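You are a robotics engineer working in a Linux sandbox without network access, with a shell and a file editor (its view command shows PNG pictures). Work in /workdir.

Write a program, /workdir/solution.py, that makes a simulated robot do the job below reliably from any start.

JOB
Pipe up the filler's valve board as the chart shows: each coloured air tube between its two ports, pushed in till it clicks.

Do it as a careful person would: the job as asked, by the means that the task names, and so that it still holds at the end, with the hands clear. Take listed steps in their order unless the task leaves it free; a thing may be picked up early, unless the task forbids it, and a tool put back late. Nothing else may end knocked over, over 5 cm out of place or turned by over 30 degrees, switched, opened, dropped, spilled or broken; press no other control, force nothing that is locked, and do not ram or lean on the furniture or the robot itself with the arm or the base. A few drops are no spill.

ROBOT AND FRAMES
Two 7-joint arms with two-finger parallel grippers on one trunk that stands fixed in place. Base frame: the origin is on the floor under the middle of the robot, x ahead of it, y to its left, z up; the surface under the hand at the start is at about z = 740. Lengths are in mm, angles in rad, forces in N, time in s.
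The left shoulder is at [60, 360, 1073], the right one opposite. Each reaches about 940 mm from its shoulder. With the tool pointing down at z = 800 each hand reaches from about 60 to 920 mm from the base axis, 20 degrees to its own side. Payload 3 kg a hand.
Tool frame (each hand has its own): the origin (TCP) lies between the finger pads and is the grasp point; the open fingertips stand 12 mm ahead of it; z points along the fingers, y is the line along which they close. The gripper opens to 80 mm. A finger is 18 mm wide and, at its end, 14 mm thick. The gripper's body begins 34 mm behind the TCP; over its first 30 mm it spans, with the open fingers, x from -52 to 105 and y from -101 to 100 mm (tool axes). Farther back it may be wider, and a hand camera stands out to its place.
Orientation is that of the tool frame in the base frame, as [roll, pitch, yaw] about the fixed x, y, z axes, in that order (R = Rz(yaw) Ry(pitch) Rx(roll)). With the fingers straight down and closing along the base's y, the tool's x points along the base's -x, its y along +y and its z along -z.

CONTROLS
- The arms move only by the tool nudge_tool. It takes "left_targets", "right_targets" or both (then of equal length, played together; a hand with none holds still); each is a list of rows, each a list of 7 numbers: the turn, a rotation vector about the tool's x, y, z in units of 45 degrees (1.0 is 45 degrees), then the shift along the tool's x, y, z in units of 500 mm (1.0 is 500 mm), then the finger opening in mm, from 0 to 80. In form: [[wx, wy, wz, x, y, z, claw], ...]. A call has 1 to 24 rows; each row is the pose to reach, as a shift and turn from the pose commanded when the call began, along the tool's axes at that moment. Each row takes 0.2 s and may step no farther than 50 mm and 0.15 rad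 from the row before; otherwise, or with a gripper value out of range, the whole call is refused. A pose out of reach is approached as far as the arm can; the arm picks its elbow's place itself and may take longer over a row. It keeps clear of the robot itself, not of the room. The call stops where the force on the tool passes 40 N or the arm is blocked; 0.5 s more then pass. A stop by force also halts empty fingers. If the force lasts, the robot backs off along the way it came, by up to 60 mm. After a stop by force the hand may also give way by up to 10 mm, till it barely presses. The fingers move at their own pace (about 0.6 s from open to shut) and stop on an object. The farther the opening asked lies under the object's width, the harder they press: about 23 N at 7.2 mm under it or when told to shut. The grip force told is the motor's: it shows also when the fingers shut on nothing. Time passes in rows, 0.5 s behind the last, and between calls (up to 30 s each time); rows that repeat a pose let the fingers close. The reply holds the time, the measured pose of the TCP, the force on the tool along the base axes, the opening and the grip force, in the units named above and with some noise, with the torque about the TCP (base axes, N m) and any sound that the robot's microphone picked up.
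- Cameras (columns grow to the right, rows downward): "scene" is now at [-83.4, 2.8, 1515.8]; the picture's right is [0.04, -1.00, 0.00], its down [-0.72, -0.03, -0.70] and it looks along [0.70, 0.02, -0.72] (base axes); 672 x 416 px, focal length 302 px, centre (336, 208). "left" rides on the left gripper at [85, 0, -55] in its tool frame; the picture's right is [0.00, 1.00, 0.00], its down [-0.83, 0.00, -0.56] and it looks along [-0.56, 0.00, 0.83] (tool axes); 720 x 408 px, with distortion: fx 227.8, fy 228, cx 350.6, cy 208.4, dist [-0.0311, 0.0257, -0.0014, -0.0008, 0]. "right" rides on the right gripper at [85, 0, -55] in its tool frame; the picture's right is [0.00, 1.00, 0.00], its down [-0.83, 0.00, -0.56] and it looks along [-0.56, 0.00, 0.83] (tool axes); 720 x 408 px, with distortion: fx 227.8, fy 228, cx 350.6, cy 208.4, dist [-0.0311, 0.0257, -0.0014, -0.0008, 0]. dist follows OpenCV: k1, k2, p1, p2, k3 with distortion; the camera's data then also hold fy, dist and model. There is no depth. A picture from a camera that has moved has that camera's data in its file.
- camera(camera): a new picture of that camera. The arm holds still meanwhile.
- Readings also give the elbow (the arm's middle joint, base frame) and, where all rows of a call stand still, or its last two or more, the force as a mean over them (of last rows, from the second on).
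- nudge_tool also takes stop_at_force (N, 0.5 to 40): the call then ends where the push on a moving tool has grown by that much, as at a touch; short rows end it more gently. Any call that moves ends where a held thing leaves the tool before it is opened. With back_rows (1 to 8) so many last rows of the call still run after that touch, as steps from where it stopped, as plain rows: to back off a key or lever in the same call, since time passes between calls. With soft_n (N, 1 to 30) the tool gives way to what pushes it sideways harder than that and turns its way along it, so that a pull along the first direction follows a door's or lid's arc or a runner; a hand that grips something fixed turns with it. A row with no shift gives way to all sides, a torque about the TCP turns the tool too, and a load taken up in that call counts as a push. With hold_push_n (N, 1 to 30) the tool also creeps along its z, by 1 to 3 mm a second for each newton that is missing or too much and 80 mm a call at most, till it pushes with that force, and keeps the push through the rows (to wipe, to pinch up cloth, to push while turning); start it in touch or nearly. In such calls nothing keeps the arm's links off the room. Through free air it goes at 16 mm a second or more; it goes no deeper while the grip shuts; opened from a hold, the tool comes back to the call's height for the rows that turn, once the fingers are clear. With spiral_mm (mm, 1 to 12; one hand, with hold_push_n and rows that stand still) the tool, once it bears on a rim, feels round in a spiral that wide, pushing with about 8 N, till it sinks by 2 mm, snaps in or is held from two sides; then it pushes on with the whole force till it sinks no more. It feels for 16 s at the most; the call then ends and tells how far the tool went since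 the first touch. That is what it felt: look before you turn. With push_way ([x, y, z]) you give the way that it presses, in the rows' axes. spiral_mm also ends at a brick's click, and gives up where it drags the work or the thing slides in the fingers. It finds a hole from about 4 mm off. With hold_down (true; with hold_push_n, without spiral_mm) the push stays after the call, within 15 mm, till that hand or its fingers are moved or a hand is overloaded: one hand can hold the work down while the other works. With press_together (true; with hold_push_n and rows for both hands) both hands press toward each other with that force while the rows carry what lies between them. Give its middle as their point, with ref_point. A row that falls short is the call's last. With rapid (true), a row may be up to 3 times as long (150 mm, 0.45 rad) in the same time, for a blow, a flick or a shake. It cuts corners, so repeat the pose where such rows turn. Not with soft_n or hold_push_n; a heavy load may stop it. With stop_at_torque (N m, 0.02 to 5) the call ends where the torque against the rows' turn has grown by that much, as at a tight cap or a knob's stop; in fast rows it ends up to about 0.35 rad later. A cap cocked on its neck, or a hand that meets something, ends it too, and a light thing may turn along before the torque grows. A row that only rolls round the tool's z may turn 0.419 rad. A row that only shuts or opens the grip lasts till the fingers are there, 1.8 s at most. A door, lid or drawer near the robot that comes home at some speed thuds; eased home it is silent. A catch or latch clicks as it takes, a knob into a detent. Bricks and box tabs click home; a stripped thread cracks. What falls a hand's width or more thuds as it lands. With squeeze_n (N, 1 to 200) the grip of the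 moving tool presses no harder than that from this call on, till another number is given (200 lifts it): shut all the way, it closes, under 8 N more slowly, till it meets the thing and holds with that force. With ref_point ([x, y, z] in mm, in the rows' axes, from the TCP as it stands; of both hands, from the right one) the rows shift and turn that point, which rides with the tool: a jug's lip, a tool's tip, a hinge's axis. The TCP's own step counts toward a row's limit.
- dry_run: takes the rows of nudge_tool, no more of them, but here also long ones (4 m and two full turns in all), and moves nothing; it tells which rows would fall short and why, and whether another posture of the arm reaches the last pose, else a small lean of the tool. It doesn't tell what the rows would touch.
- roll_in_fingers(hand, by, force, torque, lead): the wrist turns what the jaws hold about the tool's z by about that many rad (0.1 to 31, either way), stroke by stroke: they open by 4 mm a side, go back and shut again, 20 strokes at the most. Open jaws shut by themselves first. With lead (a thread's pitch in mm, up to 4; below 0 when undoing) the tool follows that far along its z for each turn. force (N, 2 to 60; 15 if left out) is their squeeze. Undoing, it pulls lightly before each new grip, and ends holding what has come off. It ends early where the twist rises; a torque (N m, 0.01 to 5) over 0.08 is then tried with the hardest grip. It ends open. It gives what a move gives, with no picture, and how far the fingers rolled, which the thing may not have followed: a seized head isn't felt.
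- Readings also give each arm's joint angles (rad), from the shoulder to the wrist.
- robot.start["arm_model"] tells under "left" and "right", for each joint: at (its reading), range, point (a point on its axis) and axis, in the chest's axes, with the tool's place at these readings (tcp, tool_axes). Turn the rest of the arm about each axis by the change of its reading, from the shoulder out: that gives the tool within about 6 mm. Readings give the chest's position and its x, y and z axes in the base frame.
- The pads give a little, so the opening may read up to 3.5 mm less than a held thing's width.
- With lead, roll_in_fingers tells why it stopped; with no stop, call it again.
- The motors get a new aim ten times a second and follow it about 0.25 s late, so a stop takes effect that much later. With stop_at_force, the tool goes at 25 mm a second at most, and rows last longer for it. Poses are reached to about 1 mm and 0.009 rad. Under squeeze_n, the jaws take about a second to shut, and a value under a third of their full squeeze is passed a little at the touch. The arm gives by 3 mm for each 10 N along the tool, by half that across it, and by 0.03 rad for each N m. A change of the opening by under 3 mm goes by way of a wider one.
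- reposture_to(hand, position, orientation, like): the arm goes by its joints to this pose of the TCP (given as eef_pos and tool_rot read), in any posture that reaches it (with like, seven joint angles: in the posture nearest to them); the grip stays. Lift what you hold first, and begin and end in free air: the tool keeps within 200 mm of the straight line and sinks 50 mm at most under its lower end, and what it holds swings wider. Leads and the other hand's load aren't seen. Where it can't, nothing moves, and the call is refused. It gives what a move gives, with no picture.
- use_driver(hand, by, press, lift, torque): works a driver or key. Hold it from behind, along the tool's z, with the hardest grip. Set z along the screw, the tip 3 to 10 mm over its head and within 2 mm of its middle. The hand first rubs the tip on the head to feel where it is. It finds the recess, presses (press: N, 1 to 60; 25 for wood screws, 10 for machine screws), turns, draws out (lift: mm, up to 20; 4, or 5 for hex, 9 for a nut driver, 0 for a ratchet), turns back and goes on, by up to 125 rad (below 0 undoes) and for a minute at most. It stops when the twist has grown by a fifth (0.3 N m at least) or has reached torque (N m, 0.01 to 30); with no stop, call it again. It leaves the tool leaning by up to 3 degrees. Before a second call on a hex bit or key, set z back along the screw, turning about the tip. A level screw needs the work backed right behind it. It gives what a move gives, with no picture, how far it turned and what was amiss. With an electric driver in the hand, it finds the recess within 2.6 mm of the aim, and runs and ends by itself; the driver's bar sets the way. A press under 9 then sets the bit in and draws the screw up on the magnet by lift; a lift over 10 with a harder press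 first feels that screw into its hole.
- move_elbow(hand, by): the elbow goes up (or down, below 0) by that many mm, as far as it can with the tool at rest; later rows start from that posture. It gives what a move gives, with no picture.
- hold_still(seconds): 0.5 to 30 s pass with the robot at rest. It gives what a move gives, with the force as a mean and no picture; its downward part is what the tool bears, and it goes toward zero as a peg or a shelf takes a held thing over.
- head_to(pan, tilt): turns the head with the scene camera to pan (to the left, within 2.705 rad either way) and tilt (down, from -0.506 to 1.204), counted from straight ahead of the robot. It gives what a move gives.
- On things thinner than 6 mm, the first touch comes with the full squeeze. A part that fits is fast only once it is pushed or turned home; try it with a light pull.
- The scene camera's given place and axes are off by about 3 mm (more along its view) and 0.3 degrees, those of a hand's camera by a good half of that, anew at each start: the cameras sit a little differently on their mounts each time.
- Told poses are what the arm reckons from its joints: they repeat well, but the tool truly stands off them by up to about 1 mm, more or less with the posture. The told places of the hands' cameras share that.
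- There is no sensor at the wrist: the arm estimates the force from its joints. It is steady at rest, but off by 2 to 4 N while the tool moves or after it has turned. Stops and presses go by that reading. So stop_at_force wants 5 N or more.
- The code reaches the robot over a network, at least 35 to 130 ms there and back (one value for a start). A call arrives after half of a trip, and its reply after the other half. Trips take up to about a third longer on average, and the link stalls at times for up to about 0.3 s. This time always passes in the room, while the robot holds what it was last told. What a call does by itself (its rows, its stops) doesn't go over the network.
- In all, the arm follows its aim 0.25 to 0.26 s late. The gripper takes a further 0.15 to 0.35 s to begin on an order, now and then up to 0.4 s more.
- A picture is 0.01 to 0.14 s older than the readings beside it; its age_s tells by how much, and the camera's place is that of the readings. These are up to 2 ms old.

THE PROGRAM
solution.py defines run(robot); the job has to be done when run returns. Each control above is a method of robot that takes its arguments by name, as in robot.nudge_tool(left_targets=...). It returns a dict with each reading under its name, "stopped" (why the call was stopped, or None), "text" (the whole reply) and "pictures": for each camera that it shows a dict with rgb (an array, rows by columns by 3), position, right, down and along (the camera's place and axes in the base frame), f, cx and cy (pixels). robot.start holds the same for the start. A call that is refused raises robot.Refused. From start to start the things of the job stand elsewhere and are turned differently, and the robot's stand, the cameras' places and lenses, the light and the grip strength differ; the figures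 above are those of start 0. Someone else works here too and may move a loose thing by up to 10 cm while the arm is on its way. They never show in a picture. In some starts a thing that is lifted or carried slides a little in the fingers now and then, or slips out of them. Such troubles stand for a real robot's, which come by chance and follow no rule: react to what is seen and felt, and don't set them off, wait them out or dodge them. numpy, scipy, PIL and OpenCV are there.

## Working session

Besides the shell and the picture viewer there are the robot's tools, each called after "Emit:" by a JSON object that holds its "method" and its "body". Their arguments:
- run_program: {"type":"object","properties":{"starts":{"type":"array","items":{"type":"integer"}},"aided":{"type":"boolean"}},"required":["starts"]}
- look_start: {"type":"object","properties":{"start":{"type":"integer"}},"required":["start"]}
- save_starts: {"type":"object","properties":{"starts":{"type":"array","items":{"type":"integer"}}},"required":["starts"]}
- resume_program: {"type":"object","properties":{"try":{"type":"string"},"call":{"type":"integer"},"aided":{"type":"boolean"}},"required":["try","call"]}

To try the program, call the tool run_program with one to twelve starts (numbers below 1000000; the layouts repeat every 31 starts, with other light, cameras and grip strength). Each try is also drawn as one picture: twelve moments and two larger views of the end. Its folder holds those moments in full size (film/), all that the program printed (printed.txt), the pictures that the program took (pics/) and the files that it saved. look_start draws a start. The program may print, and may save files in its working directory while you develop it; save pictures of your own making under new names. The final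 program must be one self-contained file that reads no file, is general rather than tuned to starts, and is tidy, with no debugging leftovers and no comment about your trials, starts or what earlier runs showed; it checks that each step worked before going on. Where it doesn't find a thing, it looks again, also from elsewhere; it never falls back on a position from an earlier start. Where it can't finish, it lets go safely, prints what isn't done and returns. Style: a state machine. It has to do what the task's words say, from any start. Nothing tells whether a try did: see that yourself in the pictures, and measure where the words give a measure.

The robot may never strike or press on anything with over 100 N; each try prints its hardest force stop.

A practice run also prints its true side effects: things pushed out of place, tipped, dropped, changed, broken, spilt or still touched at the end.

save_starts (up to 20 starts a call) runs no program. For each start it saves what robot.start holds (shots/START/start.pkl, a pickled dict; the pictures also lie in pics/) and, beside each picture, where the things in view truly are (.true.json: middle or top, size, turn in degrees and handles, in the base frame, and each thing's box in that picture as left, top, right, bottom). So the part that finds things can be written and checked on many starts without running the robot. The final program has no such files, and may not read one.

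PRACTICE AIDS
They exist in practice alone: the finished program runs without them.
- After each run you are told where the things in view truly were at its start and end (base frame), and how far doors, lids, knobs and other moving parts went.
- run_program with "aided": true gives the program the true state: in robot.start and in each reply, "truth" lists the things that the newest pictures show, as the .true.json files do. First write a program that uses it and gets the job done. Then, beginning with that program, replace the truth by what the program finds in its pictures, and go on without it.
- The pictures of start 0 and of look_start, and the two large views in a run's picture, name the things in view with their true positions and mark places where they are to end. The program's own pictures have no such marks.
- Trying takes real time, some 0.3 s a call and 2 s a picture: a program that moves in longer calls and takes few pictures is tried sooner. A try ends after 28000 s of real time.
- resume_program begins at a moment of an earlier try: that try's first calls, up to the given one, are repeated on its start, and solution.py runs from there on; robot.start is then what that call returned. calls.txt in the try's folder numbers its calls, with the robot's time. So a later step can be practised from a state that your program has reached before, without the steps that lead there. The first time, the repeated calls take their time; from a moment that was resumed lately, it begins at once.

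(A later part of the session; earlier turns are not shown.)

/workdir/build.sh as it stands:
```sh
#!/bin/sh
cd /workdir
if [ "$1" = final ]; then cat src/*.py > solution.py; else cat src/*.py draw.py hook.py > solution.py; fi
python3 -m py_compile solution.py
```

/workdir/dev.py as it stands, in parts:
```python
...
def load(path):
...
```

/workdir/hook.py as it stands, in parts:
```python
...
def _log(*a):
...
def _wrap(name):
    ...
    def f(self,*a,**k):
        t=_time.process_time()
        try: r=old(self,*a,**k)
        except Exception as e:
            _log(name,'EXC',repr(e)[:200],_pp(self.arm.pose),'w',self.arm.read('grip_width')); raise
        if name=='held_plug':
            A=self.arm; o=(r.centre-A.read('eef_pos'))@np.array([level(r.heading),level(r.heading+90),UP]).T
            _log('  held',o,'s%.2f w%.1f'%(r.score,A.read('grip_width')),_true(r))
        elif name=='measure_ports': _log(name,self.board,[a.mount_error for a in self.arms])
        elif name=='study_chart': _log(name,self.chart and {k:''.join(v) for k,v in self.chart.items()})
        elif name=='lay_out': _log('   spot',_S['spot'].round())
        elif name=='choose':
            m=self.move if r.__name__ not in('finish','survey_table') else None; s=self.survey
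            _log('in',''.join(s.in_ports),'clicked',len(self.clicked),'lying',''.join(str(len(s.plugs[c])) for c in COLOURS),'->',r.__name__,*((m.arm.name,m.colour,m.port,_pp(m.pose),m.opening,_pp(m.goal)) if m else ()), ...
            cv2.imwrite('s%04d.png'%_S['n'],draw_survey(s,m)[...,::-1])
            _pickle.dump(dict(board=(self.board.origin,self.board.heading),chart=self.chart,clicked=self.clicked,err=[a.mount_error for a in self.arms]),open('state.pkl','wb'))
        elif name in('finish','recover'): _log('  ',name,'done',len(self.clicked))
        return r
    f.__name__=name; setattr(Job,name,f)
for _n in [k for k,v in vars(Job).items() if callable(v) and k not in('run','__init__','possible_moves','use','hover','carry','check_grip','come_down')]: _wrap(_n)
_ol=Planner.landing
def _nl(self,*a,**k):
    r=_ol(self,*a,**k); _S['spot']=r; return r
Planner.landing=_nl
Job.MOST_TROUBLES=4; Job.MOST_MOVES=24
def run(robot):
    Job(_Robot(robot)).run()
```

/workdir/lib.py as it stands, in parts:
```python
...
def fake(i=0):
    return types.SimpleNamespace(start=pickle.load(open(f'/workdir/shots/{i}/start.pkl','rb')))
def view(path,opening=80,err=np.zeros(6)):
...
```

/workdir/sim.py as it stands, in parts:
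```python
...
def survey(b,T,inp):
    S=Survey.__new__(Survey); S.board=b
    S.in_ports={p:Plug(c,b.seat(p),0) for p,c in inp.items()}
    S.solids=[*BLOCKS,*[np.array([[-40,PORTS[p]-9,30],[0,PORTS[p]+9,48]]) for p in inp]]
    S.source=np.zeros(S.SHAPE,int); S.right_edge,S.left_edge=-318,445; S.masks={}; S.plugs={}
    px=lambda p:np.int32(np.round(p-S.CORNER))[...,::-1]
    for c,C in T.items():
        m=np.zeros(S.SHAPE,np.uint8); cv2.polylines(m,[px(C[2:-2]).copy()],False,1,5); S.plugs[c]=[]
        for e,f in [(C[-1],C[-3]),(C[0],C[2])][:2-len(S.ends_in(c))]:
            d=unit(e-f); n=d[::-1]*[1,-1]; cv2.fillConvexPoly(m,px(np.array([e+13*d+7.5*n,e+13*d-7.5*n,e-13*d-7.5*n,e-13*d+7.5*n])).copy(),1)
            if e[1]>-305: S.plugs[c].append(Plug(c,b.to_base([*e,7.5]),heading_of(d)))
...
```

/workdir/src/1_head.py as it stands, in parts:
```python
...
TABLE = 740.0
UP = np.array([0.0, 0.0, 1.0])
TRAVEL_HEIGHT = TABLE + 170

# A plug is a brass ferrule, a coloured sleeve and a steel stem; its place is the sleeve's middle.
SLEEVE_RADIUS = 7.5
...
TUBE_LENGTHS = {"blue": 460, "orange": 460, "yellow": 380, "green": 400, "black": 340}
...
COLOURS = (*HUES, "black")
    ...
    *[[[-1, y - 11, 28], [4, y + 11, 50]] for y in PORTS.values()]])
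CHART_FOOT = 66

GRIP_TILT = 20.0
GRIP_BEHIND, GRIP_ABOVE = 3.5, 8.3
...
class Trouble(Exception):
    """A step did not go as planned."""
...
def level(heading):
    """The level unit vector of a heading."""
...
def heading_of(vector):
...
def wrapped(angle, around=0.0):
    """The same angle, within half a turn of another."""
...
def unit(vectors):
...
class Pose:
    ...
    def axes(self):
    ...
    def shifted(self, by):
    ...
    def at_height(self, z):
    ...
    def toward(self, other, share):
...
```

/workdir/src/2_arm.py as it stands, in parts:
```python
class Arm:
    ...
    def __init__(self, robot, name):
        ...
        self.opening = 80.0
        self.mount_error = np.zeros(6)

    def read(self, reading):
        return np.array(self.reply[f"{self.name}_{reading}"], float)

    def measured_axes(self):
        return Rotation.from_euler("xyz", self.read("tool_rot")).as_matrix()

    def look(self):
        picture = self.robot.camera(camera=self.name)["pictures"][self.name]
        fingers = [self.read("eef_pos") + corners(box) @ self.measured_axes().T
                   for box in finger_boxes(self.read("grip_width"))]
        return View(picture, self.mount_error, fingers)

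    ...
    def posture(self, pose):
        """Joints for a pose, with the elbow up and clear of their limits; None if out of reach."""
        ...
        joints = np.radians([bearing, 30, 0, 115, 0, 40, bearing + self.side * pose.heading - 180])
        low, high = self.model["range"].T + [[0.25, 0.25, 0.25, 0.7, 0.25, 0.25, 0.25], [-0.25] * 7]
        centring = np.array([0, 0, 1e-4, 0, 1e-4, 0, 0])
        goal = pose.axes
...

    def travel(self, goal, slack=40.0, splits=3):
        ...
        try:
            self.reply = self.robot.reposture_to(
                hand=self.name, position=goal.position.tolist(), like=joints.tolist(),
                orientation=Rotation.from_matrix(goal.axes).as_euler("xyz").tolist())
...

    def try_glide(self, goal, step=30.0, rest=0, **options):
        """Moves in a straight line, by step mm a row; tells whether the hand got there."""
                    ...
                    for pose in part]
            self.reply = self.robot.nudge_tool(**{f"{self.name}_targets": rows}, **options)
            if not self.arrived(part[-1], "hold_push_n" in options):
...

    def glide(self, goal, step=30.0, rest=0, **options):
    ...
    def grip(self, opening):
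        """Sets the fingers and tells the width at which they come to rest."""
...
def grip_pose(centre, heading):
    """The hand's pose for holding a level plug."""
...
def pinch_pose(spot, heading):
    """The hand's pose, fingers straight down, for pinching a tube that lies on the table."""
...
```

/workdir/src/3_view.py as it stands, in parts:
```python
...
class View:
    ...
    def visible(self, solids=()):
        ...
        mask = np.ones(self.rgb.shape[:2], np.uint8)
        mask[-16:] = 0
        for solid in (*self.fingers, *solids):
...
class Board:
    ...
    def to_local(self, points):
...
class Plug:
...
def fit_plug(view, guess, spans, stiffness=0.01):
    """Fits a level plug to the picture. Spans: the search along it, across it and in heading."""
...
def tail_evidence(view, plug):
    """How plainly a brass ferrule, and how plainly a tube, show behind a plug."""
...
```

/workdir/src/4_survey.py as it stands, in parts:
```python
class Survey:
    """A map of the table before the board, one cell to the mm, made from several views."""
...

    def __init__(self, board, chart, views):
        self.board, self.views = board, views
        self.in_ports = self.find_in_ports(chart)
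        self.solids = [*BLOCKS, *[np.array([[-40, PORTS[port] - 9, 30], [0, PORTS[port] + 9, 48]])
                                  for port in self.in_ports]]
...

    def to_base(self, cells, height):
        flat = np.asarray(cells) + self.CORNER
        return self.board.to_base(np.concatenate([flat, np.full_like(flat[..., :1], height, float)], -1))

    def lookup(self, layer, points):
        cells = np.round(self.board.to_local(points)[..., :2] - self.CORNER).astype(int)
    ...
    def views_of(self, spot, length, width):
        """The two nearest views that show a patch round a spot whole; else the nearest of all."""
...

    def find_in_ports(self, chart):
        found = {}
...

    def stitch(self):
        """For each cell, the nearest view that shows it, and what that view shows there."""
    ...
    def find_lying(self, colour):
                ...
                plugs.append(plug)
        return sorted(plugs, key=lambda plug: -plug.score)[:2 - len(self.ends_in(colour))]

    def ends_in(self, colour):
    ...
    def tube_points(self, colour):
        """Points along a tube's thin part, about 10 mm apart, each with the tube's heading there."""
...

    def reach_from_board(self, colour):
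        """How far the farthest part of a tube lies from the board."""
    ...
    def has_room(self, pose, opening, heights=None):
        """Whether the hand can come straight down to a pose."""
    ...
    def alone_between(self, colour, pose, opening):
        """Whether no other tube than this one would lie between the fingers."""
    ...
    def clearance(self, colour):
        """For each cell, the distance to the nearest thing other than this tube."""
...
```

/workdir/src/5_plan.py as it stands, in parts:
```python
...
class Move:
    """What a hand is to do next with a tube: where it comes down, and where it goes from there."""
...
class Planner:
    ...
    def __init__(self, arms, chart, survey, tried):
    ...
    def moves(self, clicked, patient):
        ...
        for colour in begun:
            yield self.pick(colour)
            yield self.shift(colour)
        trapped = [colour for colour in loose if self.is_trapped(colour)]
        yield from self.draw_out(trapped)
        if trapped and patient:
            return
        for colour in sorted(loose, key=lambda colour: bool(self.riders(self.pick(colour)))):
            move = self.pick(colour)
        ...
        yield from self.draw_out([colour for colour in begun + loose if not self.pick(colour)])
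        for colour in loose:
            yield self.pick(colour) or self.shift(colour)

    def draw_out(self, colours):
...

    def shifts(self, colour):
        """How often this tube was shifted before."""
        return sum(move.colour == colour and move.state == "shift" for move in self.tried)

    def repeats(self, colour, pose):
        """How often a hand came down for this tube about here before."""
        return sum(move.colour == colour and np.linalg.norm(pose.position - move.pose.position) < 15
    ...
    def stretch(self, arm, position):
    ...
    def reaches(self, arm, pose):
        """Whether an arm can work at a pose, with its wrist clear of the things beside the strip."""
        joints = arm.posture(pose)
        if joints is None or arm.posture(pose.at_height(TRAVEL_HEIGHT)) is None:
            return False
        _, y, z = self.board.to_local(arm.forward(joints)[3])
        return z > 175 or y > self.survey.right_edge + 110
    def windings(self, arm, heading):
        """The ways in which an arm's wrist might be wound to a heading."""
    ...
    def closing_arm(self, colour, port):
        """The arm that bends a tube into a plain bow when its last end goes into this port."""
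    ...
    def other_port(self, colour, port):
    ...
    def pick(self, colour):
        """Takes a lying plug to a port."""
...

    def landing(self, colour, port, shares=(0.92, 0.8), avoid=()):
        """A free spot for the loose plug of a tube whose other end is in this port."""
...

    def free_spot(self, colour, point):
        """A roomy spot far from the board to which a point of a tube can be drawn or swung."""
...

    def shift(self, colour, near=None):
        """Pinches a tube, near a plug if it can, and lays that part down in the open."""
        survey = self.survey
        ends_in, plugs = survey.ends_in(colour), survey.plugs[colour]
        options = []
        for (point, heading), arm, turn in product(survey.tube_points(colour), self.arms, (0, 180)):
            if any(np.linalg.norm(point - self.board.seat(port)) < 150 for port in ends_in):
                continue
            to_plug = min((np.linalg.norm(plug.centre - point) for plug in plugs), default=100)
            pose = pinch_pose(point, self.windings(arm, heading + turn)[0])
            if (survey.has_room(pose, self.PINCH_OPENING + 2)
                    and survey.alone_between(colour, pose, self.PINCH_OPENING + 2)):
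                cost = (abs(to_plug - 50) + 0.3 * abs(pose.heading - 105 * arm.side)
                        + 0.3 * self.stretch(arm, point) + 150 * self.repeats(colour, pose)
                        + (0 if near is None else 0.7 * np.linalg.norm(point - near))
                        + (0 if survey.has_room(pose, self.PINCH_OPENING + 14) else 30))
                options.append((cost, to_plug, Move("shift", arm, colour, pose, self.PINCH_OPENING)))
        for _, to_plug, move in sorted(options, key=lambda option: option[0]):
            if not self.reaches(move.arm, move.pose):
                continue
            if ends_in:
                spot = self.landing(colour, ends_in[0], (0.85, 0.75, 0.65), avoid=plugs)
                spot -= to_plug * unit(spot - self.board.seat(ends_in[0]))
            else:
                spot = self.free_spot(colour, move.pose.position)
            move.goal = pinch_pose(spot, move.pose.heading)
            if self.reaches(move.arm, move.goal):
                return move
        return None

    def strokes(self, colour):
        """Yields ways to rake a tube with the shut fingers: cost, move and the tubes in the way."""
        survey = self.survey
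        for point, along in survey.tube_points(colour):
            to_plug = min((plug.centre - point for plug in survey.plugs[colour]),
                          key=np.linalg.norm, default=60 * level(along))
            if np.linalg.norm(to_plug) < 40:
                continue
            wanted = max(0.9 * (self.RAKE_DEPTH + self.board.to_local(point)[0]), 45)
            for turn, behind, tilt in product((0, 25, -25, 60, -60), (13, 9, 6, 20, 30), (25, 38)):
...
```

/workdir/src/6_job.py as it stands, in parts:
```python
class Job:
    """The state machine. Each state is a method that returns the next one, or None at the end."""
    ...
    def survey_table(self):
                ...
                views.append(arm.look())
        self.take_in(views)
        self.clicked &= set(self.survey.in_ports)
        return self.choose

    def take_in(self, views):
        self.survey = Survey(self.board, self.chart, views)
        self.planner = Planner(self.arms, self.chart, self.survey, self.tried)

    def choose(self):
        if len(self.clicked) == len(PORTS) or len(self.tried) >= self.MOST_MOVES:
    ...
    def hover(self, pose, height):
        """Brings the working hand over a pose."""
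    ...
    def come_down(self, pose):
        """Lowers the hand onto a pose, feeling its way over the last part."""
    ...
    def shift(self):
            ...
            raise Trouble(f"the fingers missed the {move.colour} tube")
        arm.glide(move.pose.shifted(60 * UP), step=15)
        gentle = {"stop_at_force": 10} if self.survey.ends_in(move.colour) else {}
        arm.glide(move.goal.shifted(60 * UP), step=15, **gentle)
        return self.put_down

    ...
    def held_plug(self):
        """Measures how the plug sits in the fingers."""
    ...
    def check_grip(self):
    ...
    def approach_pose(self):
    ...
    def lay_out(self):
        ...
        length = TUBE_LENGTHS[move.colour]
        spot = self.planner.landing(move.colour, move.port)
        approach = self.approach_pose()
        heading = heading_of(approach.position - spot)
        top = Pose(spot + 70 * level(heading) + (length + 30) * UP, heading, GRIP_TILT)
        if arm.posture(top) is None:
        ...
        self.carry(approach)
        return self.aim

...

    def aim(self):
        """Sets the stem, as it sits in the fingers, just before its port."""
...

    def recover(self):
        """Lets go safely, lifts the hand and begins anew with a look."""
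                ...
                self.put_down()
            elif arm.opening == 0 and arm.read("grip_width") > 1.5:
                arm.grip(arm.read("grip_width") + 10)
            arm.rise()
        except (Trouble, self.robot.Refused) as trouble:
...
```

View /workdir/v/a.png

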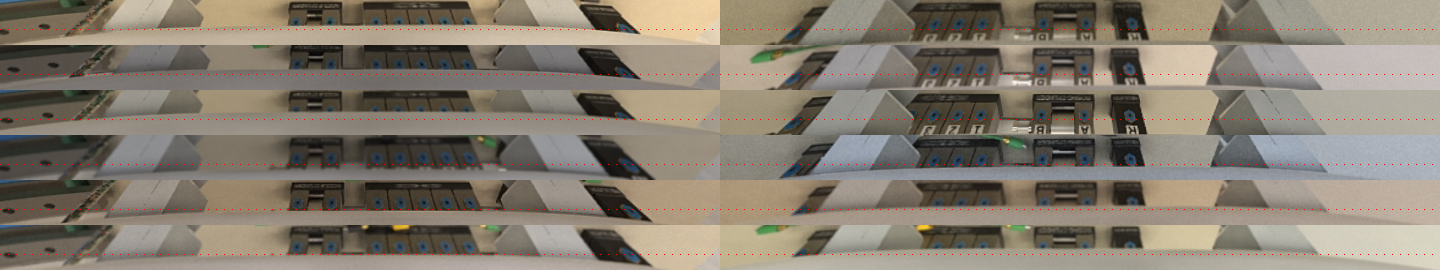

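```bash
cd /workdir && mkdir -p keep/v2 && cp src/* keep/v2/ && python3 - <<'E'
def edit(p,*pairs):
    s=open(p).read()
    for a,b in pairs:
        if isinstance(a,tuple): a=s[s.index(a[0]):s.index(a[1],s.index(a[0]))]
        assert a in s,a
        s=s.replace(a,b)
    open(p,'w').write(s)
open('ed.py','w').write('''def edit(p,*pairs):
    s=open(p).read()
    for a,b in pairs:
        if isinstance(a,tuple): a=s[s.index(a[0]):s.index(a[1],s.index(a[0]))]
        assert a in s,a
        s=s.replace(a,b)
    open(p,'w').write(s)
''')
edit('src/2_arm.py',
('''        self.mount_error = np.zeros(6)

''','''        self.mount_error = np.zeros(6)
        self.sounds = set()

    def call(self, control, **arguments):
        """Calls one of the robot's controls and notes what was heard meanwhile."""
        reply = getattr(self.robot, control)(**arguments)
        for line in reply["text"].splitlines():
            if line.startswith("heard:"):
                self.sounds.update(line.replace(",", " ").split()[1:])
        return reply

'''),
('self.robot.camera(camera=self.name)','self.call("camera", camera=self.name)'),
('''self.robot.reposture_to(
                hand''','''self.call(
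                "reposture_to", hand'''),
('self.robot.nudge_tool(**','self.call("nudge_tool", **'),
('''        low, high = self.model["range"].T + [[0.25, 0.25, 0.25, 0.7, 0.25, 0.25, 0.25], [-0.25] * 7]
''','''        low, high = self.model["range"].T + [[0.25], [-0.25]]
        low[ELBOW], high[ELBOW] = low[ELBOW] + 0.45, high[ELBOW] + 0.1
'''))
edit('src/1_head.py',('TRAVEL_HEIGHT = TABLE + 170\n','TRAVEL_HEIGHT = TABLE + 170\nELBOW = 3\n'))
edit('src/3_view.py',('mask[-16:] = 0','mask[-26:] = 0'))
edit('src/4_survey.py',
(('    def __init__(self, board, chart, views):','        self.solids ='),'''    def __init__(self, board, chart, views, clicked=()):
        self.board, self.views = board, views
        self.in_ports, self.hidden = {}, set()
        for colour, ports in chart.items():
            for port in ports:
                plug = self.find_in_port(colour, port)
                if plug is None and port in clicked:
                    plug = Plug(colour, board.seat(port), board.heading)
                    self.hidden.add(port)
                if plug:
                    self.in_ports[port] = plug
'''),
(('    def to_base(self, cells, height):','    def lookup'),'''    def to_base(self, cells, height):
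        flat = (np.asarray(cells) + self.CORNER) @ self.board.axes[:2]
        return flat + [*self.board.origin[:2], TABLE + height]

'''),
(('    def find_in_ports','    def stitch'),'''    def find_in_port(self, colour, port):
        seat = self.board.seat(port)
        view = self.views_of(seat, 32, 10)[0]
        plug = fit_plug(view, Plug(colour, seat, self.board.heading), (5, 2, 0))
        ferrule, tube = tail_evidence(view, plug)
        plain = plug.score > 0.25 and ferrule > 0.25 or plug.score > 0.1 and min(ferrule, tube) > 0.5
        return plug if plain else None

'''),
('''        return sorted(plugs, key=lambda plug: -plug.score)[:2 - len(self.ends_in(colour))]
''','''        seen_in = set(self.ends_in(colour)) - self.hidden
        return sorted(plugs, key=lambda plug: -plug.score)[:2 - len(seen_in)]

    def fallen_out(self):
        """The ports whose plugs do not show in them, but on the table."""
        return {port for colour in COLOURS for port in self.ends_in(colour)
                if port in self.hidden and len(self.plugs[colour] + self.ends_in(colour)) > 2}
'''))
edit('src/5_plan.py',
('''            yield self.pick(colour)
            yield self.shift(colour)
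''','''            yield self.pick(colour)
            if self.shifts(colour):
                yield from (self.shift(other, near=plug.centre) for plug in survey.plugs[colour]
                            for other in loose if self.shifts(other) < 2 and survey.gap(other, plug.centre) < 35)
            if self.shifts(colour) < 3:
                yield self.shift(colour)
'''),
('''        for colour in loose:
            yield self.pick(colour) or self.shift(colour)
''','''        yield from map(self.pick, loose)
        yield from map(self.shift, sorted(begun + loose, key=self.shifts))
'''),
(('    def shifts(self','    def repeats'),'''    def shifts(self, colour):
        """How often this tube was shifted since one of its plugs was last taken."""
        states = [move.state for move in reversed(self.tried) if move.colour == colour] + ["pick_up"]
        return states[:states.index("pick_up")].count("shift")

'''),
('''        if joints is None or arm.posture(pose.at_height(TRAVEL_HEIGHT)) is None:
            return False
''','''        if (joints is None or joints[ELBOW] > arm.model["range"][ELBOW, 1] - 0.24
                or arm.posture(pose.at_height(TRAVEL_HEIGHT)) is None):
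            return False
'''),
(('    def landing(self','    def free_spot'),'''    def landing(self, colour, port, avoid=()):
        """Where the loose plug of a tube whose other end is in this port can lie free and at rest."""
        survey = self.survey
        arm = self.closing_arm(colour, self.other_port(colour, port))
        angles = np.arange(-40, 56, 2.5)
        bends = -arm.side * angles
        radii = TUBE_LENGTHS[colour] * (1 - (angles / 175) ** 2)
        spots = self.board.seat(port) - radii[:, None] * level(self.board.heading + bends)
        spots[:, 2] = TABLE + SLEEVE_RADIUS
        headings = self.board.heading + 180 * arm.side + 1.5 * bends
        room = np.min([survey.lookup(survey.clearance(colour), spots + along * level(headings))
                       for along in (-12, 0, 8)], axis=0).clip(0, 50)
        x, y, _ = self.board.to_local(spots).T
        beside = np.minimum(y - survey.right_edge, survey.left_edge - y)
        scores = ((room + ndimage.gaussian_filter1d(room, 2.5)) / 2 - 0.15 * np.abs(angles - 15)
                  - 0.5 * np.maximum(130 - beside, 0) - 0.5 * np.maximum(-410 - x, 0)
                  - sum(np.maximum(60 - np.linalg.norm(spots - plug.centre, axis=1), 0) for plug in avoid))
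        plugs = [Plug(colour, spots[i], headings[i], room[i]) for i in np.argsort(-scores)]
        return next((plug for plug in plugs if self.reaches(arm, grip_pose(plug.centre, plug.heading))), plugs[0])

'''),
(('    def shift(self','    def strokes'),'''    def shift(self, colour, near=None):
        """Pinches a tube, near a plug if it can, and lays that part down in the open."""
        survey = self.survey
        ends_in, plugs = survey.ends_in(colour), survey.plugs[colour]
        options = []
        for (point, heading), arm, turn in product(survey.tube_points(colour), self.arms, (0, 180)):
            if any(np.linalg.norm(point - self.board.seat(port)) < 150 for port in ends_in):
                continue
            to_plug = min((np.linalg.norm(plug.centre - point) for plug in plugs), default=100)
            pose = pinch_pose(point, self.windings(arm, heading + turn)[0])
            if (survey.has_room(pose, self.PINCH_OPENING + 2)
                    and survey.alone_between(colour, pose, self.PINCH_OPENING + 2)):
                cost = (abs(to_plug - 50) + 0.3 * abs(pose.heading - 105 * arm.side)
                        + 0.3 * self.stretch(arm, point) + 150 * self.repeats(colour, pose)
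                        + (0 if near is None else 0.7 * np.linalg.norm(point - near))
                        + (0 if survey.has_room(pose, self.PINCH_OPENING + 14) else 30)
                        - (np.linalg.norm(point - self.board.seat(ends_in[0])) if ends_in and not plugs else 0))
                options.append((cost, Move("shift", arm, colour, pose, self.PINCH_OPENING)))
        for _, move in sorted(options, key=lambda option: option[0]):
            if self.reaches(move.arm, move.pose):
                move.goal = (self.swung(colour, move.pose) if ends_in else
                             pinch_pose(self.free_spot(colour, move.pose.position), move.pose.heading))
                if self.reaches(move.arm, move.goal):
                    return move
        return None

    def swung(self, colour, pose):
        """Where a hand that pinches a half-fitted tube has to go for its loose plug to lie free."""
        port, plugs = self.survey.ends_in(colour)[0], self.survey.plugs[colour]
        landing = self.landing(colour, port, avoid=plugs)
        seat = self.board.seat(port)
        outward = pose.position - seat
        rest = plugs[0].centre - pose.position if plugs else TUBE_LENGTHS[colour] * unit(outward) - outward
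        way = unit(level(landing.heading) + unit(landing.centre - seat))
        turn = wrapped(heading_of(way) - heading_of(rest))
        return pinch_pose(landing.centre - (1.05 * np.linalg.norm(rest) + 8) * way,
                          pose.heading + np.clip(turn, -90, 90))

'''))
edit('src/6_job.py',
('''        self.take_in(views)
        self.clicked &= set(self.survey.in_ports)
''','''        self.take_in(views)
        popped = any("pop" in arm.sounds for arm in self.arms)
        gone = self.survey.hidden if popped else self.survey.fallen_out()
        if gone:
            self.clicked -= gone
            self.take_in(views)
        for arm in self.arms:
            arm.sounds.clear()
'''),
('Survey(self.board, self.chart, views)','Survey(self.board, self.chart, views, self.clicked)'),
('''        spot = self.planner.landing(move.colour, move.port)
        approach = self.approach_pose()
        heading = heading_of(approach.position - spot)
        top = Pose(spot + 70 * level(heading)''','''        spot = self.planner.landing(move.colour, move.port).centre
        approach = self.approach_pose()
        heading = heading_of(approach.position - spot)
        top = Pose(spot + 85 * level(heading)'''),
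(('    def aim(self):','    def recover'),'''    def insert(self):
        """Brings the stem to its port; where it jams, tries again as if the plug were pitched."""
        arm, port, inward = self.arm, self.move.port, self.board.axes[0]
        plug = self.held_plug()
        offset = arm.measured_axes().T @ (plug.centre - arm.read("eef_pos"))
        if not -1.5 < arm.measured_axes() @ offset @ inward < 10:
            raise Trouble(f"the {plug.colour} plug has slid in the fingers")
        for pitch in (2, 10, -6):
            pose = Pose(self.board.seat(port) - 0.2 * pitch * UP, self.board.heading, GRIP_TILT - pitch)
            pose = pose.shifted(-pose.axes @ offset)
            arm.glide(pose.shifted(-24 * inward), step=15)
            arm.glide(pose.shifted(-12 * inward), step=6, rest=1)
            self.check_grip()
            if self.push_home():
                return self.let_go
            arm.glide(arm.pose.shifted(-12 * inward), step=4)
        raise Trouble(f"the {plug.colour} plug did not go into port {port}")

    def regrip(self):
        """Makes sure of a plug that sits in its port but was not heard to click."""
        arm, move = self.arm, self.move
        arm.grip(move.opening)
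        self.hover(move.pose, 50)
        self.come_down(move.pose)
        arm.grip(0)
        self.check_grip()
        if self.push_home():
            self.clicked.add(move.port)
            return self.let_go
        arm.glide(arm.pose.shifted(-15 * self.board.axes[0]), step=4)
        arm.glide(self.approach_pose(), step=15)
        return self.insert

    def push_home(self):
        """Pushes till the click; tells whether the plug then withstands a light pull."""
        arm, inward = self.arm, self.board.axes[0]
        arm.try_glide(arm.pose, rest=2, hold_push_n=20, spiral_mm=5, push_way=(arm.axes.T @ inward).tolist())
        pushed, slack = arm.pose, arm.read("contact_force")
        arm.glide(pushed.shifted(-6 * inward), step=2, rest=2)
        self.check_grip()
        given = (pushed.position - arm.read("eef_pos")) @ inward
        self.pull = given, (arm.read("contact_force") - slack) @ inward, pushed
        if given > 4:
            arm.sounds -= CLICKS
            return False
        arm.glide(pushed.shifted(-given * inward))
        return True

    def let_go(self):
        arm = self.arm
        if arm.sounds & CLICKS:
            self.clicked.add(self.move.port)
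        arm.grip(24)
        arm.glide(arm.pose.shifted(30 * UP - 3 * self.board.axes[0]), step=10)
        return self.survey_table

    def put_down(self):
        """Lowers what the hand holds onto the table, away from the board, and lets go."""
        arm = self.arm
        x, y, z = self.board.to_local(arm.pose.position)
        y = np.clip(y, self.survey.right_edge + 110, self.survey.left_edge - 110)
        over = replace(arm.pose, position=self.board.to_base([min(x, -160), y, max(z, 50)]))
        if np.linalg.norm(over.position - arm.pose.position) > 5:
            arm.try_glide(arm.pose.at_height(over.position[2]), step=15)
            arm.try_glide(over, step=20, **self.care())
        if z > 80:
            arm.try_glide(arm.pose.at_height(TABLE + 70))
        arm.try_glide(arm.pose.at_height(TABLE + 18), step=5, stop_at_force=8)
        arm.grip(arm.read("grip_width") + 16)
        arm.try_glide(arm.pose.shifted(40 * UP), step=10)
        return self.survey_table

    def care(self):
        """The force at which a move is to stop while the tube in the hand has an end in."""
        return {"stop_at_force": 9} if self.survey.ends_in(self.move.colour) else {}

'''),
('return self.aim','return self.insert'),
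('''        arm.glide(move.pose.shifted(60 * UP), step=15)
        gentle = {"stop_at_force": 10} if self.survey.ends_in(move.colour) else {}
        arm.glide(move.goal.shifted(60 * UP), step=15, **gentle)
''','''        lift = (40 if self.care() else 60) * UP
        arm.glide(move.pose.toward(move.goal, 0.05).shifted(lift), step=15, **self.care())
        arm.glide(move.goal.shifted(lift), step=15, **self.care())
'''),
('''            elif arm.opening == 0 and arm.read("grip_width") > 1.5:
                arm.grip(arm.read("grip_width") + 10)
''','''            elif arm.opening == 0:
                arm.grip(self.move.opening)
'''))
edit('src/1_head.py',('CHART_FOOT = 66\n','CHART_FOOT = 66\nCLICKS = {"snap", "click"}\n'))
edit('hook.py',("_S['spot']=r;","_S['spot']=r.centre;"),
("        elif name=='measure_ports'","        elif name=='push_home': _log('  pull',r,'%.1f mm %.1f N'%self.pull[:2],self.pull[2].position,'t%.0f'%self.pull[2].tilt,self.arm.sounds)\n        elif name=='measure_ports'"),
("'come_down')]","'come_down','care')]"))
E
./build.sh && grep -n "heard" runs/010_start31/calls.txt | head -3; timeout 500 python3 sim.py 0 7 13; python3 t8.py 010
```

```text
runs/010_start31 True [760.14   4.81 738.65] -316.0 491.0 22222
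runs/010_start34 True [759.64 -44.93 739.62] -316.0 492.0 22222
runs/010_start52 True [759.33 -44.19 739.44] -317.0 499.0 22222
runs/010_start56 True [759.5  -44.88 739.26] -317.0 495.0 22222
runs/010_start60 True [759.34 -44.15 738.54] -316.0 490.0 22222
runs/010_start61 True [758.86 -93.92 737.85] -316.0 499.0 22222Traceback (most recent call last):
  File "/workdir/sim.py", line 59, in <module>
    for i in map(int,sys.argv[1:] or range(31)): play(i,ims)
                                                 ~~~~^^^^^^^
  File "/workdir/sim.py", line 51, in play
    else: T[c]=resample(np.array([[-14,y],[-60,y],loc(P.landing(c,m.port))]),len(C))
                                                  ~~~^^^^^^^^^^^^^^^^^^^^^
  File "/workdir/sim.py", line 44, in <lambda>
    tried.append(m); c=m.colour; C=T[c]; loc=lambda p:b.to_local(p)[:2]
                                                      ~~~~~~~~~~^^^
  File "<string>", line 424, in to_local
TypeError: unsupported operand type(s) for -: 'Plug' and 'float'
```

```bash
cd /workdir && python3 - <<'E'
from ed import edit
edit('src/4_survey.py',('''    def reach_from_board(self''','''    def gap(self, colour, point):
        """How far a point is from a tube."""
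        cells = np.argwhere(self.masks[colour]) + self.CORNER
        return np.linalg.norm(cells - self.board.to_local(point)[:2], axis=1).min(initial=np.inf)

    def reach_from_board(self'''))
edit('sim.py',('P.landing(c,m.port))','P.landing(c,m.port).centre)'),('-318,445','-318,490'))
import pickle
k=[list(pickle.load(open(f'shots/{i}/start.pkl','rb'))['left_eef_pos']) for i in(13,27)]
edit('hook.py',('def run(robot):\n','''def run(robot):
    if any(np.allclose(robot.start['left_eef_pos'],k,atol=.3) for k in %s):
        T=iter([8,-8,12,-11,15,6,-5,10,13,-9]*5); old=Job.come_down
        def cd(self,pose):
            if self.move.state=='pick_up': t=next(T); pose.tilt-=t; _log('  induced',t)
            return old(self,pose)
        Job.come_down=cd
'''%[[float(x) for x in q] for q in k]),('MOST_MOVES=24','MOST_MOVES=28'))
E
./build.sh; tail -12 hook.py; timeout 500 python3 sim.py | cut -c1-110
```

```text
def _nl(self,*a,**k):
    r=_ol(self,*a,**k); _S['spot']=r.centre; return r
Planner.landing=_nl
Job.MOST_TROUBLES=4; Job.MOST_MOVES=28
def run(robot):
    if any(np.allclose(robot.start['left_eef_pos'],k,atol=.3) for k in [[544.5, 232.4, 1068.7], [460.1, 237.3, 1058.1]]):
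        T=iter([8,-8,12,-11,15,6,-5,10,13,-9]*5); old=Job.come_down
        def cd(self,pose):
            if self.move.state=='pick_up': t=next(T); pose.tilt-=t; _log('  induced',t)
            return old(self,pose)
        Job.come_down=cd
    Job(_Robot(robot)).run()
0 sh-yel ra-bla ra-gre sh-gre 5l Cr 3l Al 1l Rl 4r Dr 2l Bl cpu 0.5
1 sh-ora sh-gre ra-bla 5l Cr 2r Bl 1r Rl 4r Dr 3r Al cpu 0.5
2 Bl 2r sh-bla 4r Dr 1l Rl 5r Cr sh-ora 3r Al cpu 0.4
3 sh-blu sh-yel ra-bla sh-bla ra-gre sh-gre Al 3r Bl 2r 5r Cr 1r Rl sh-gre 4r Dr cpu 0.5
4 ra-gre sh-ora sh-yel ra-bla 4r Dr 5r Cr 1l Rl Bl 2r 3r Al cpu 0.5
5 sh-gre ra-yel sh-ora ra-bla sh-yel 5l Cr 1l Rl 2r Bl 4r Dr Al 3r cpu 0.5
6 ra-bla sh-bla 4r Dr sh-yel Al 3r 1l Rl 5r Cr 2r Bl cpu 0.5
7 sh-bla Al 3r 4r Dr Bl 2r 1l Rl 5r Cr cpu 0.5
8 sh-ora sh-gre ra-bla 5l Cr 1l Rl 4r Dr sh-yel 2l Bl 3r Al cpu 0.4
9 ra-bla sh-bla ra-gre sh-gre Bl 2r 3r Al 1l Rl 5r Cr 4r Dr cpu 0.6
10 sh-gre ra-bla sh-bla ra-yel Bl 2r 3r Al 1l Rl 4r Dr 5r Cr cpu 0.5
11 sh-gre ra-bla 5r Cr Bl 2r Al 3r 1l Rl 4r Dr cpu 0.4
12 sh-yel ra-bla 5l Cr 4l Dr 3l Al 1l Rl 2l Bl cpu 0.5
13 5r Cr 2r Bl Al 3r 1r Rl 4r Dr cpu 0.4
14 sh-yel sh-gre ra-bla 5l Cr 3l Al 1l Rl 4r Dr 2l Bl cpu 0.5
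15 sh-blu ra-yel sh-gre sh-yel ra-bla 5r Cr Bl 2r 4r Dr Rl 1r sh-ora 3r Al cpu 0.4
16 ra-gre sh-gre sh-yel ra-bla 5r Cr 1l Rl Al 3r 4r Dr 2r Bl cpu 0.5
17 sh-yel ra-bla 5l Cr 4r Dr 1l Rl 3l Al 2l Bl cpu 0.5
18 ra-bla sh-yel sh-bla ra-gre 4l Dr Al 3r 1r Rl Bl 2r 5r Cr cpu 0.4
19 sh-ora ra-gre sh-gre Bl 2r 5r Cr 1l Rl 4r Dr 3r Al cpu 0.4
20 sh-gre ra-bla 5r Cr Bl 2r Al 3r 1l Rl 4r Dr cpu 0.4
21 ra-gre sh-yel sh-gre 5l Cr 1l Rl 4r Dr Bl 2r sh-ora 3r Al cpu 0.5
22 sh-ora sh-gre ra-bla 5r Cr Bl 2r Rl 1r 4r Dr 3r Al cpu 0.5
23 sh-bla 4r Dr sh-yel 1l Rl Al 3r 5r Cr sh-yel 2r Bl cpu 0.5
24 sh-gre ra-yel ra-bla 5r Cr Bl 2r Al 3r 1l Rl 4r Dr cpu 0.5
25 ra-bla sh-ora ra-gre 5l Cr sh-gre Bl 2r 1l Rl 4r Dr 3r Al cpu 0.5
26 sh-ora ra-gre sh-gre ra-bla 5r Cr Bl 2r 1l Rl 4r Dr 3r Al cpu 0.5
27 4l Dr sh-bla 2l Bl 1l Rl 3r Al 5r Cr cpu 0.5
28 sh-yel sh-gre ra-bla sh-bla Al 3r 1l Rl 2r Bl 4r Dr sh-bla 5r Cr cpu 0.5
29 sh-bla ra-gre sh-gre 2r Bl 1l Rl 4r Dr 5r Cr 3r Al cpu 0.4
30 sh-yel ra-bla 5r Cr Rl 1r Bl 2r sh-ora 3r Al STUCK cpu 0.5
```

Emit:
{"method": "run_program", "body": {"starts": [13,27,31,61], "aided": true}}

```text
start 13: the program ran to its end; ended at 1027 s after 579 calls; force stops 0; side effects: none; picture: runs/011_start13/film.png
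truly, at the start (base frame, mm): blue air tube middle [497.0, 11.0, 743.0]; blue plug middle [507.0, 242.0, 747.0], turned 177.0 degrees; blue plug middle [488.0, -219.0, 747.0], turned 1.0 degrees; orange air tube middle [542.0, -129.0, 743.0]; orange plug middle [556.0, 101.0, 747.0], turned -3.0 degrees; orange plug middle [526.0, -359.0, 747.0], turned 176.0 degrees; yellow air tube middle [642.0, 89.0, 746.0]; yellow plug middle [696.0, 271.0, 747.0], turned 161.0 degrees; yellow plug middle [610.0, -99.0, 747.0], turned -8.0 degrees; green air tube middle [584.0, -190.0, 746.0]; green plug middle [406.0, -223.0, 748.0], turned 48.0 degrees; green plug middle [730.0, -290.0, 748.0], turned 30.0 degrees; black air tube middle [677.0, 21.0, 744.0]; black plug middle [626.0, 184.0, 747.0], turned -165.0 degrees; black plug middle [722.0, -143.0, 747.0], turned 12.0 degrees; check valve middle [547.0, -440.0, 763.0], turned 90.0 degrees
truly, at the end (base frame, mm): blue air tube middle [637.0, 102.0, 758.0]; blue plug middle [744.0, 225.0, 777.0], turned 45.0 degrees; blue plug middle [744.0, -19.0, 778.0], turned -101.0 degrees; orange air tube middle [637.0, 28.0, 761.0]; orange plug middle [744.0, 150.0, 779.0], turned -90.0 degrees; orange plug middle [744.0, -95.0, 777.0], turned -90.0 degrees; yellow air tube middle [648.0, 13.0, 760.0]; yellow plug middle [743.0, 80.0, 778.0], turned 90.0 degrees; yellow plug middle [744.0, -57.0, 777.0], turned 93.0 degrees; green air tube middle [644.0, -218.0, 758.0]; green plug middle [742.0, -133.0, 778.0], turned 103.0 degrees; green plug middle [743.0, -303.0, 777.0], turned 180.0 degrees; black air tube middle [652.0, -210.0, 765.0]; black plug middle [744.0, -171.0, 778.0], turned 91.0 degrees; black plug middle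 [741.0, -248.0, 777.0], turned 86.0 degrees; check valve middle [547.0, -440.0, 763.0], turned 90.0 degrees
regrip: the orange plug slipped out
regrip: the orange plug slipped out
regrip: the orange plug slipped out
All ten plugs clicked home.

start 27: the program ran to its end; ended at 1051 s after 589 calls; force stops 0; side effects: none; picture: runs/011_start27/film.png
truly, at the start (base frame, mm): blue air tube middle [469.0, 53.0, 743.0]; blue plug middle [436.0, 282.0, 747.0], turned -172.0 degrees; blue plug middle [504.0, -175.0, 747.0], turned 8.0 degrees; orange air tube middle [521.0, 129.0, 747.0]; orange plug middle [610.0, 342.0, 748.0], turned 162.0 degrees; orange plug middle [426.0, -82.0, 747.0], turned -25.0 degrees; yellow air tube middle [589.0, 115.0, 744.0]; yellow plug middle [521.0, 287.0, 747.0], turned -143.0 degrees; yellow plug middle [588.0, -71.0, 747.0], turned -11.0 degrees; green air tube middle [682.0, -79.0, 745.0]; green plug middle [620.0, 111.0, 748.0], turned 19.0 degrees; green plug middle [731.0, -274.0, 747.0], turned -165.0 degrees; black air tube middle [643.0, 22.0, 744.0]; black plug middle [691.0, 186.0, 747.0], turned 163.0 degrees; black plug middle [598.0, -142.0, 747.0], turned -15.0 degrees; cylinder middle [613.0, -340.0, 781.0], turned 90.0 degrees
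truly, at the end (base frame, mm): blue air tube middle [637.0, 202.0, 761.0]; blue plug middle [743.0, 81.0, 777.0], turned 61.0 degrees; blue plug middle [744.0, 325.0, 779.0], turned 75.0 degrees; orange air tube middle [638.0, 126.0, 758.0]; orange plug middle [744.0, 5.0, 777.0], turned -85.0 degrees; orange plug middle [744.0, 250.0, 778.0], turned -82.0 degrees; yellow air tube middle [647.0, 113.0, 758.0]; yellow plug middle [743.0, 180.0, 777.0], turned -67.0 degrees; yellow plug middle [743.0, 43.0, 778.0], turned 173.0 degrees; green air tube middle [645.0, -119.0, 761.0]; green plug middle [743.0, -33.0, 777.0], turned 93.0 degrees; green plug middle [744.0, -203.0, 777.0], turned 87.0 degrees; black air tube middle [654.0, -105.0, 762.0]; black plug middle [744.0, -147.0, 778.0], turned 90.0 degrees; black plug middle [744.0, -71.0, 777.0], turned 101.0 degrees; check valve middle [547.0, -460.0, 763.0], turned 90.0 degrees
insert: the black plug did not go into port C
insert: the yellow plug did not go into port B
All ten plugs clicked home.

start 31: the program ran to its end; ended at 720 s after 439 calls; force stops 0; side effects: none; picture: runs/011_start31/film.png
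truly, at the start (base frame, mm): blue air tube middle [469.0, -11.0, 743.0]; blue plug middle [482.0, 219.0, 747.0], turned 176.0 degrees; blue plug middle [457.0, -241.0, 747.0], turned -2.0 degrees; orange air tube middle [583.0, 18.0, 743.0]; orange plug middle [569.0, 248.0, 747.0], turned 4.0 degrees; orange plug middle [597.0, -212.0, 747.0], turned -175.0 degrees; yellow air tube middle [646.0, 96.0, 744.0]; yellow plug middle [678.0, 283.0, 747.0], turned 168.0 degrees; yellow plug middle [640.0, -94.0, 747.0], turned 6.0 degrees; green air tube middle [699.0, -44.0, 744.0]; green plug middle [685.0, 156.0, 747.0], turned 9.0 degrees; green plug middle [694.0, -244.0, 747.0], turned 177.0 degrees; black air tube middle [727.0, 121.0, 744.0]; black plug middle [735.0, 291.0, 748.0], turned 168.0 degrees; black plug middle [723.0, -50.0, 748.0], turned 153.0 degrees; cylinder middle [613.0, -340.0, 781.0], turned 90.0 degrees
truly, at the end (base frame, mm): blue air tube middle [637.0, 201.0, 760.0]; blue plug middle [744.0, 81.0, 778.0], turned 87.0 degrees; blue plug middle [743.0, 325.0, 778.0], turned 92.0 degrees; orange air tube middle [638.0, 127.0, 758.0]; orange plug middle [744.0, 5.0, 778.0], turned 92.0 degrees; orange plug middle [743.0, 250.0, 778.0], turned 91.0 degrees; yellow air tube middle [647.0, 113.0, 761.0]; yellow plug middle [744.0, 43.0, 778.0], turned -98.0 degrees; yellow plug middle [744.0, 180.0, 778.0], turned -71.0 degrees; black air tube middle [653.0, -107.0, 767.0]; black plug middle [744.0, -147.0, 779.0], turned -123.0 degrees; black plug middle [743.0, -71.0, 778.0], turned -114.0 degrees; check valve middle [547.0, -460.0, 763.0], turned 90.0 degrees; check valve middle [547.0, -400.0, 763.0], turned 90.0 degrees; check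 valve middle [547.0, -340.0, 763.0], turned 90.0 degrees; cylinder middle [613.0, -460.0, 781.0], turned 90.0 degrees
Not done: green into port 4, green into port D

start 61: the program ran to its end; ended at 803 s after 460 calls; force stops 0; side effects: none; picture: runs/011_start61/film.png
truly, at the start (base frame, mm): blue air tube middle [525.0, 26.0, 745.0]; blue plug middle [532.0, 256.0, 747.0], turned 178.0 degrees; blue plug middle [565.0, -197.0, 747.0], turned 23.0 degrees; orange air tube middle [523.0, -130.0, 743.0]; orange plug middle [549.0, 99.0, 747.0], turned -4.0 degrees; orange plug middle [490.0, -358.0, 747.0], turned 174.0 degrees; yellow air tube middle [677.0, 51.0, 746.0]; yellow plug middle [623.0, 234.0, 747.0], turned -166.0 degrees; yellow plug middle [746.0, -126.0, 749.0], turned 10.0 degrees; green air tube middle [731.0, -166.0, 745.0]; green plug middle [752.0, 33.0, 748.0], turned 173.0 degrees; green plug middle [738.0, -366.0, 747.0], turned 7.0 degrees; black air tube middle [719.0, -40.0, 744.0]; black plug middle [698.0, 129.0, 747.0], turned -178.0 degrees; black plug middle [757.0, -206.0, 747.0], turned 15.0 degrees; cylinder middle [613.0, -440.0, 781.0], turned 90.0 degrees
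truly, at the end (base frame, mm): blue air tube middle [638.0, 103.0, 759.0]; blue plug middle [743.0, 225.0, 778.0], turned 90.0 degrees; blue plug middle [743.0, -19.0, 779.0], turned 88.0 degrees; orange air tube middle [637.0, 28.0, 760.0]; orange plug middle [744.0, 150.0, 778.0], turned -89.0 degrees; orange plug middle [743.0, -94.0, 778.0], turned -84.0 degrees; yellow air tube middle [646.0, 14.0, 764.0]; yellow plug middle [744.0, 80.0, 779.0], turned -110.0 degrees; yellow plug middle [744.0, -57.0, 778.0], turned -87.0 degrees; green air tube middle [645.0, -217.0, 760.0]; green plug middle [744.0, -133.0, 778.0], turned 100.0 degrees; green plug middle [743.0, -303.0, 778.0], turned 72.0 degrees; black air tube middle [655.0, -204.0, 761.0]; black plug middle [744.0, -171.0, 778.0], turned 61.0 degrees; black plug middle [743.0, -247.0, 779.0], turned -71.0 degrees; check valve middle [547.0, -440.0, 763.0], turned 90.0 degrees
All ten plugs clicked home.
```

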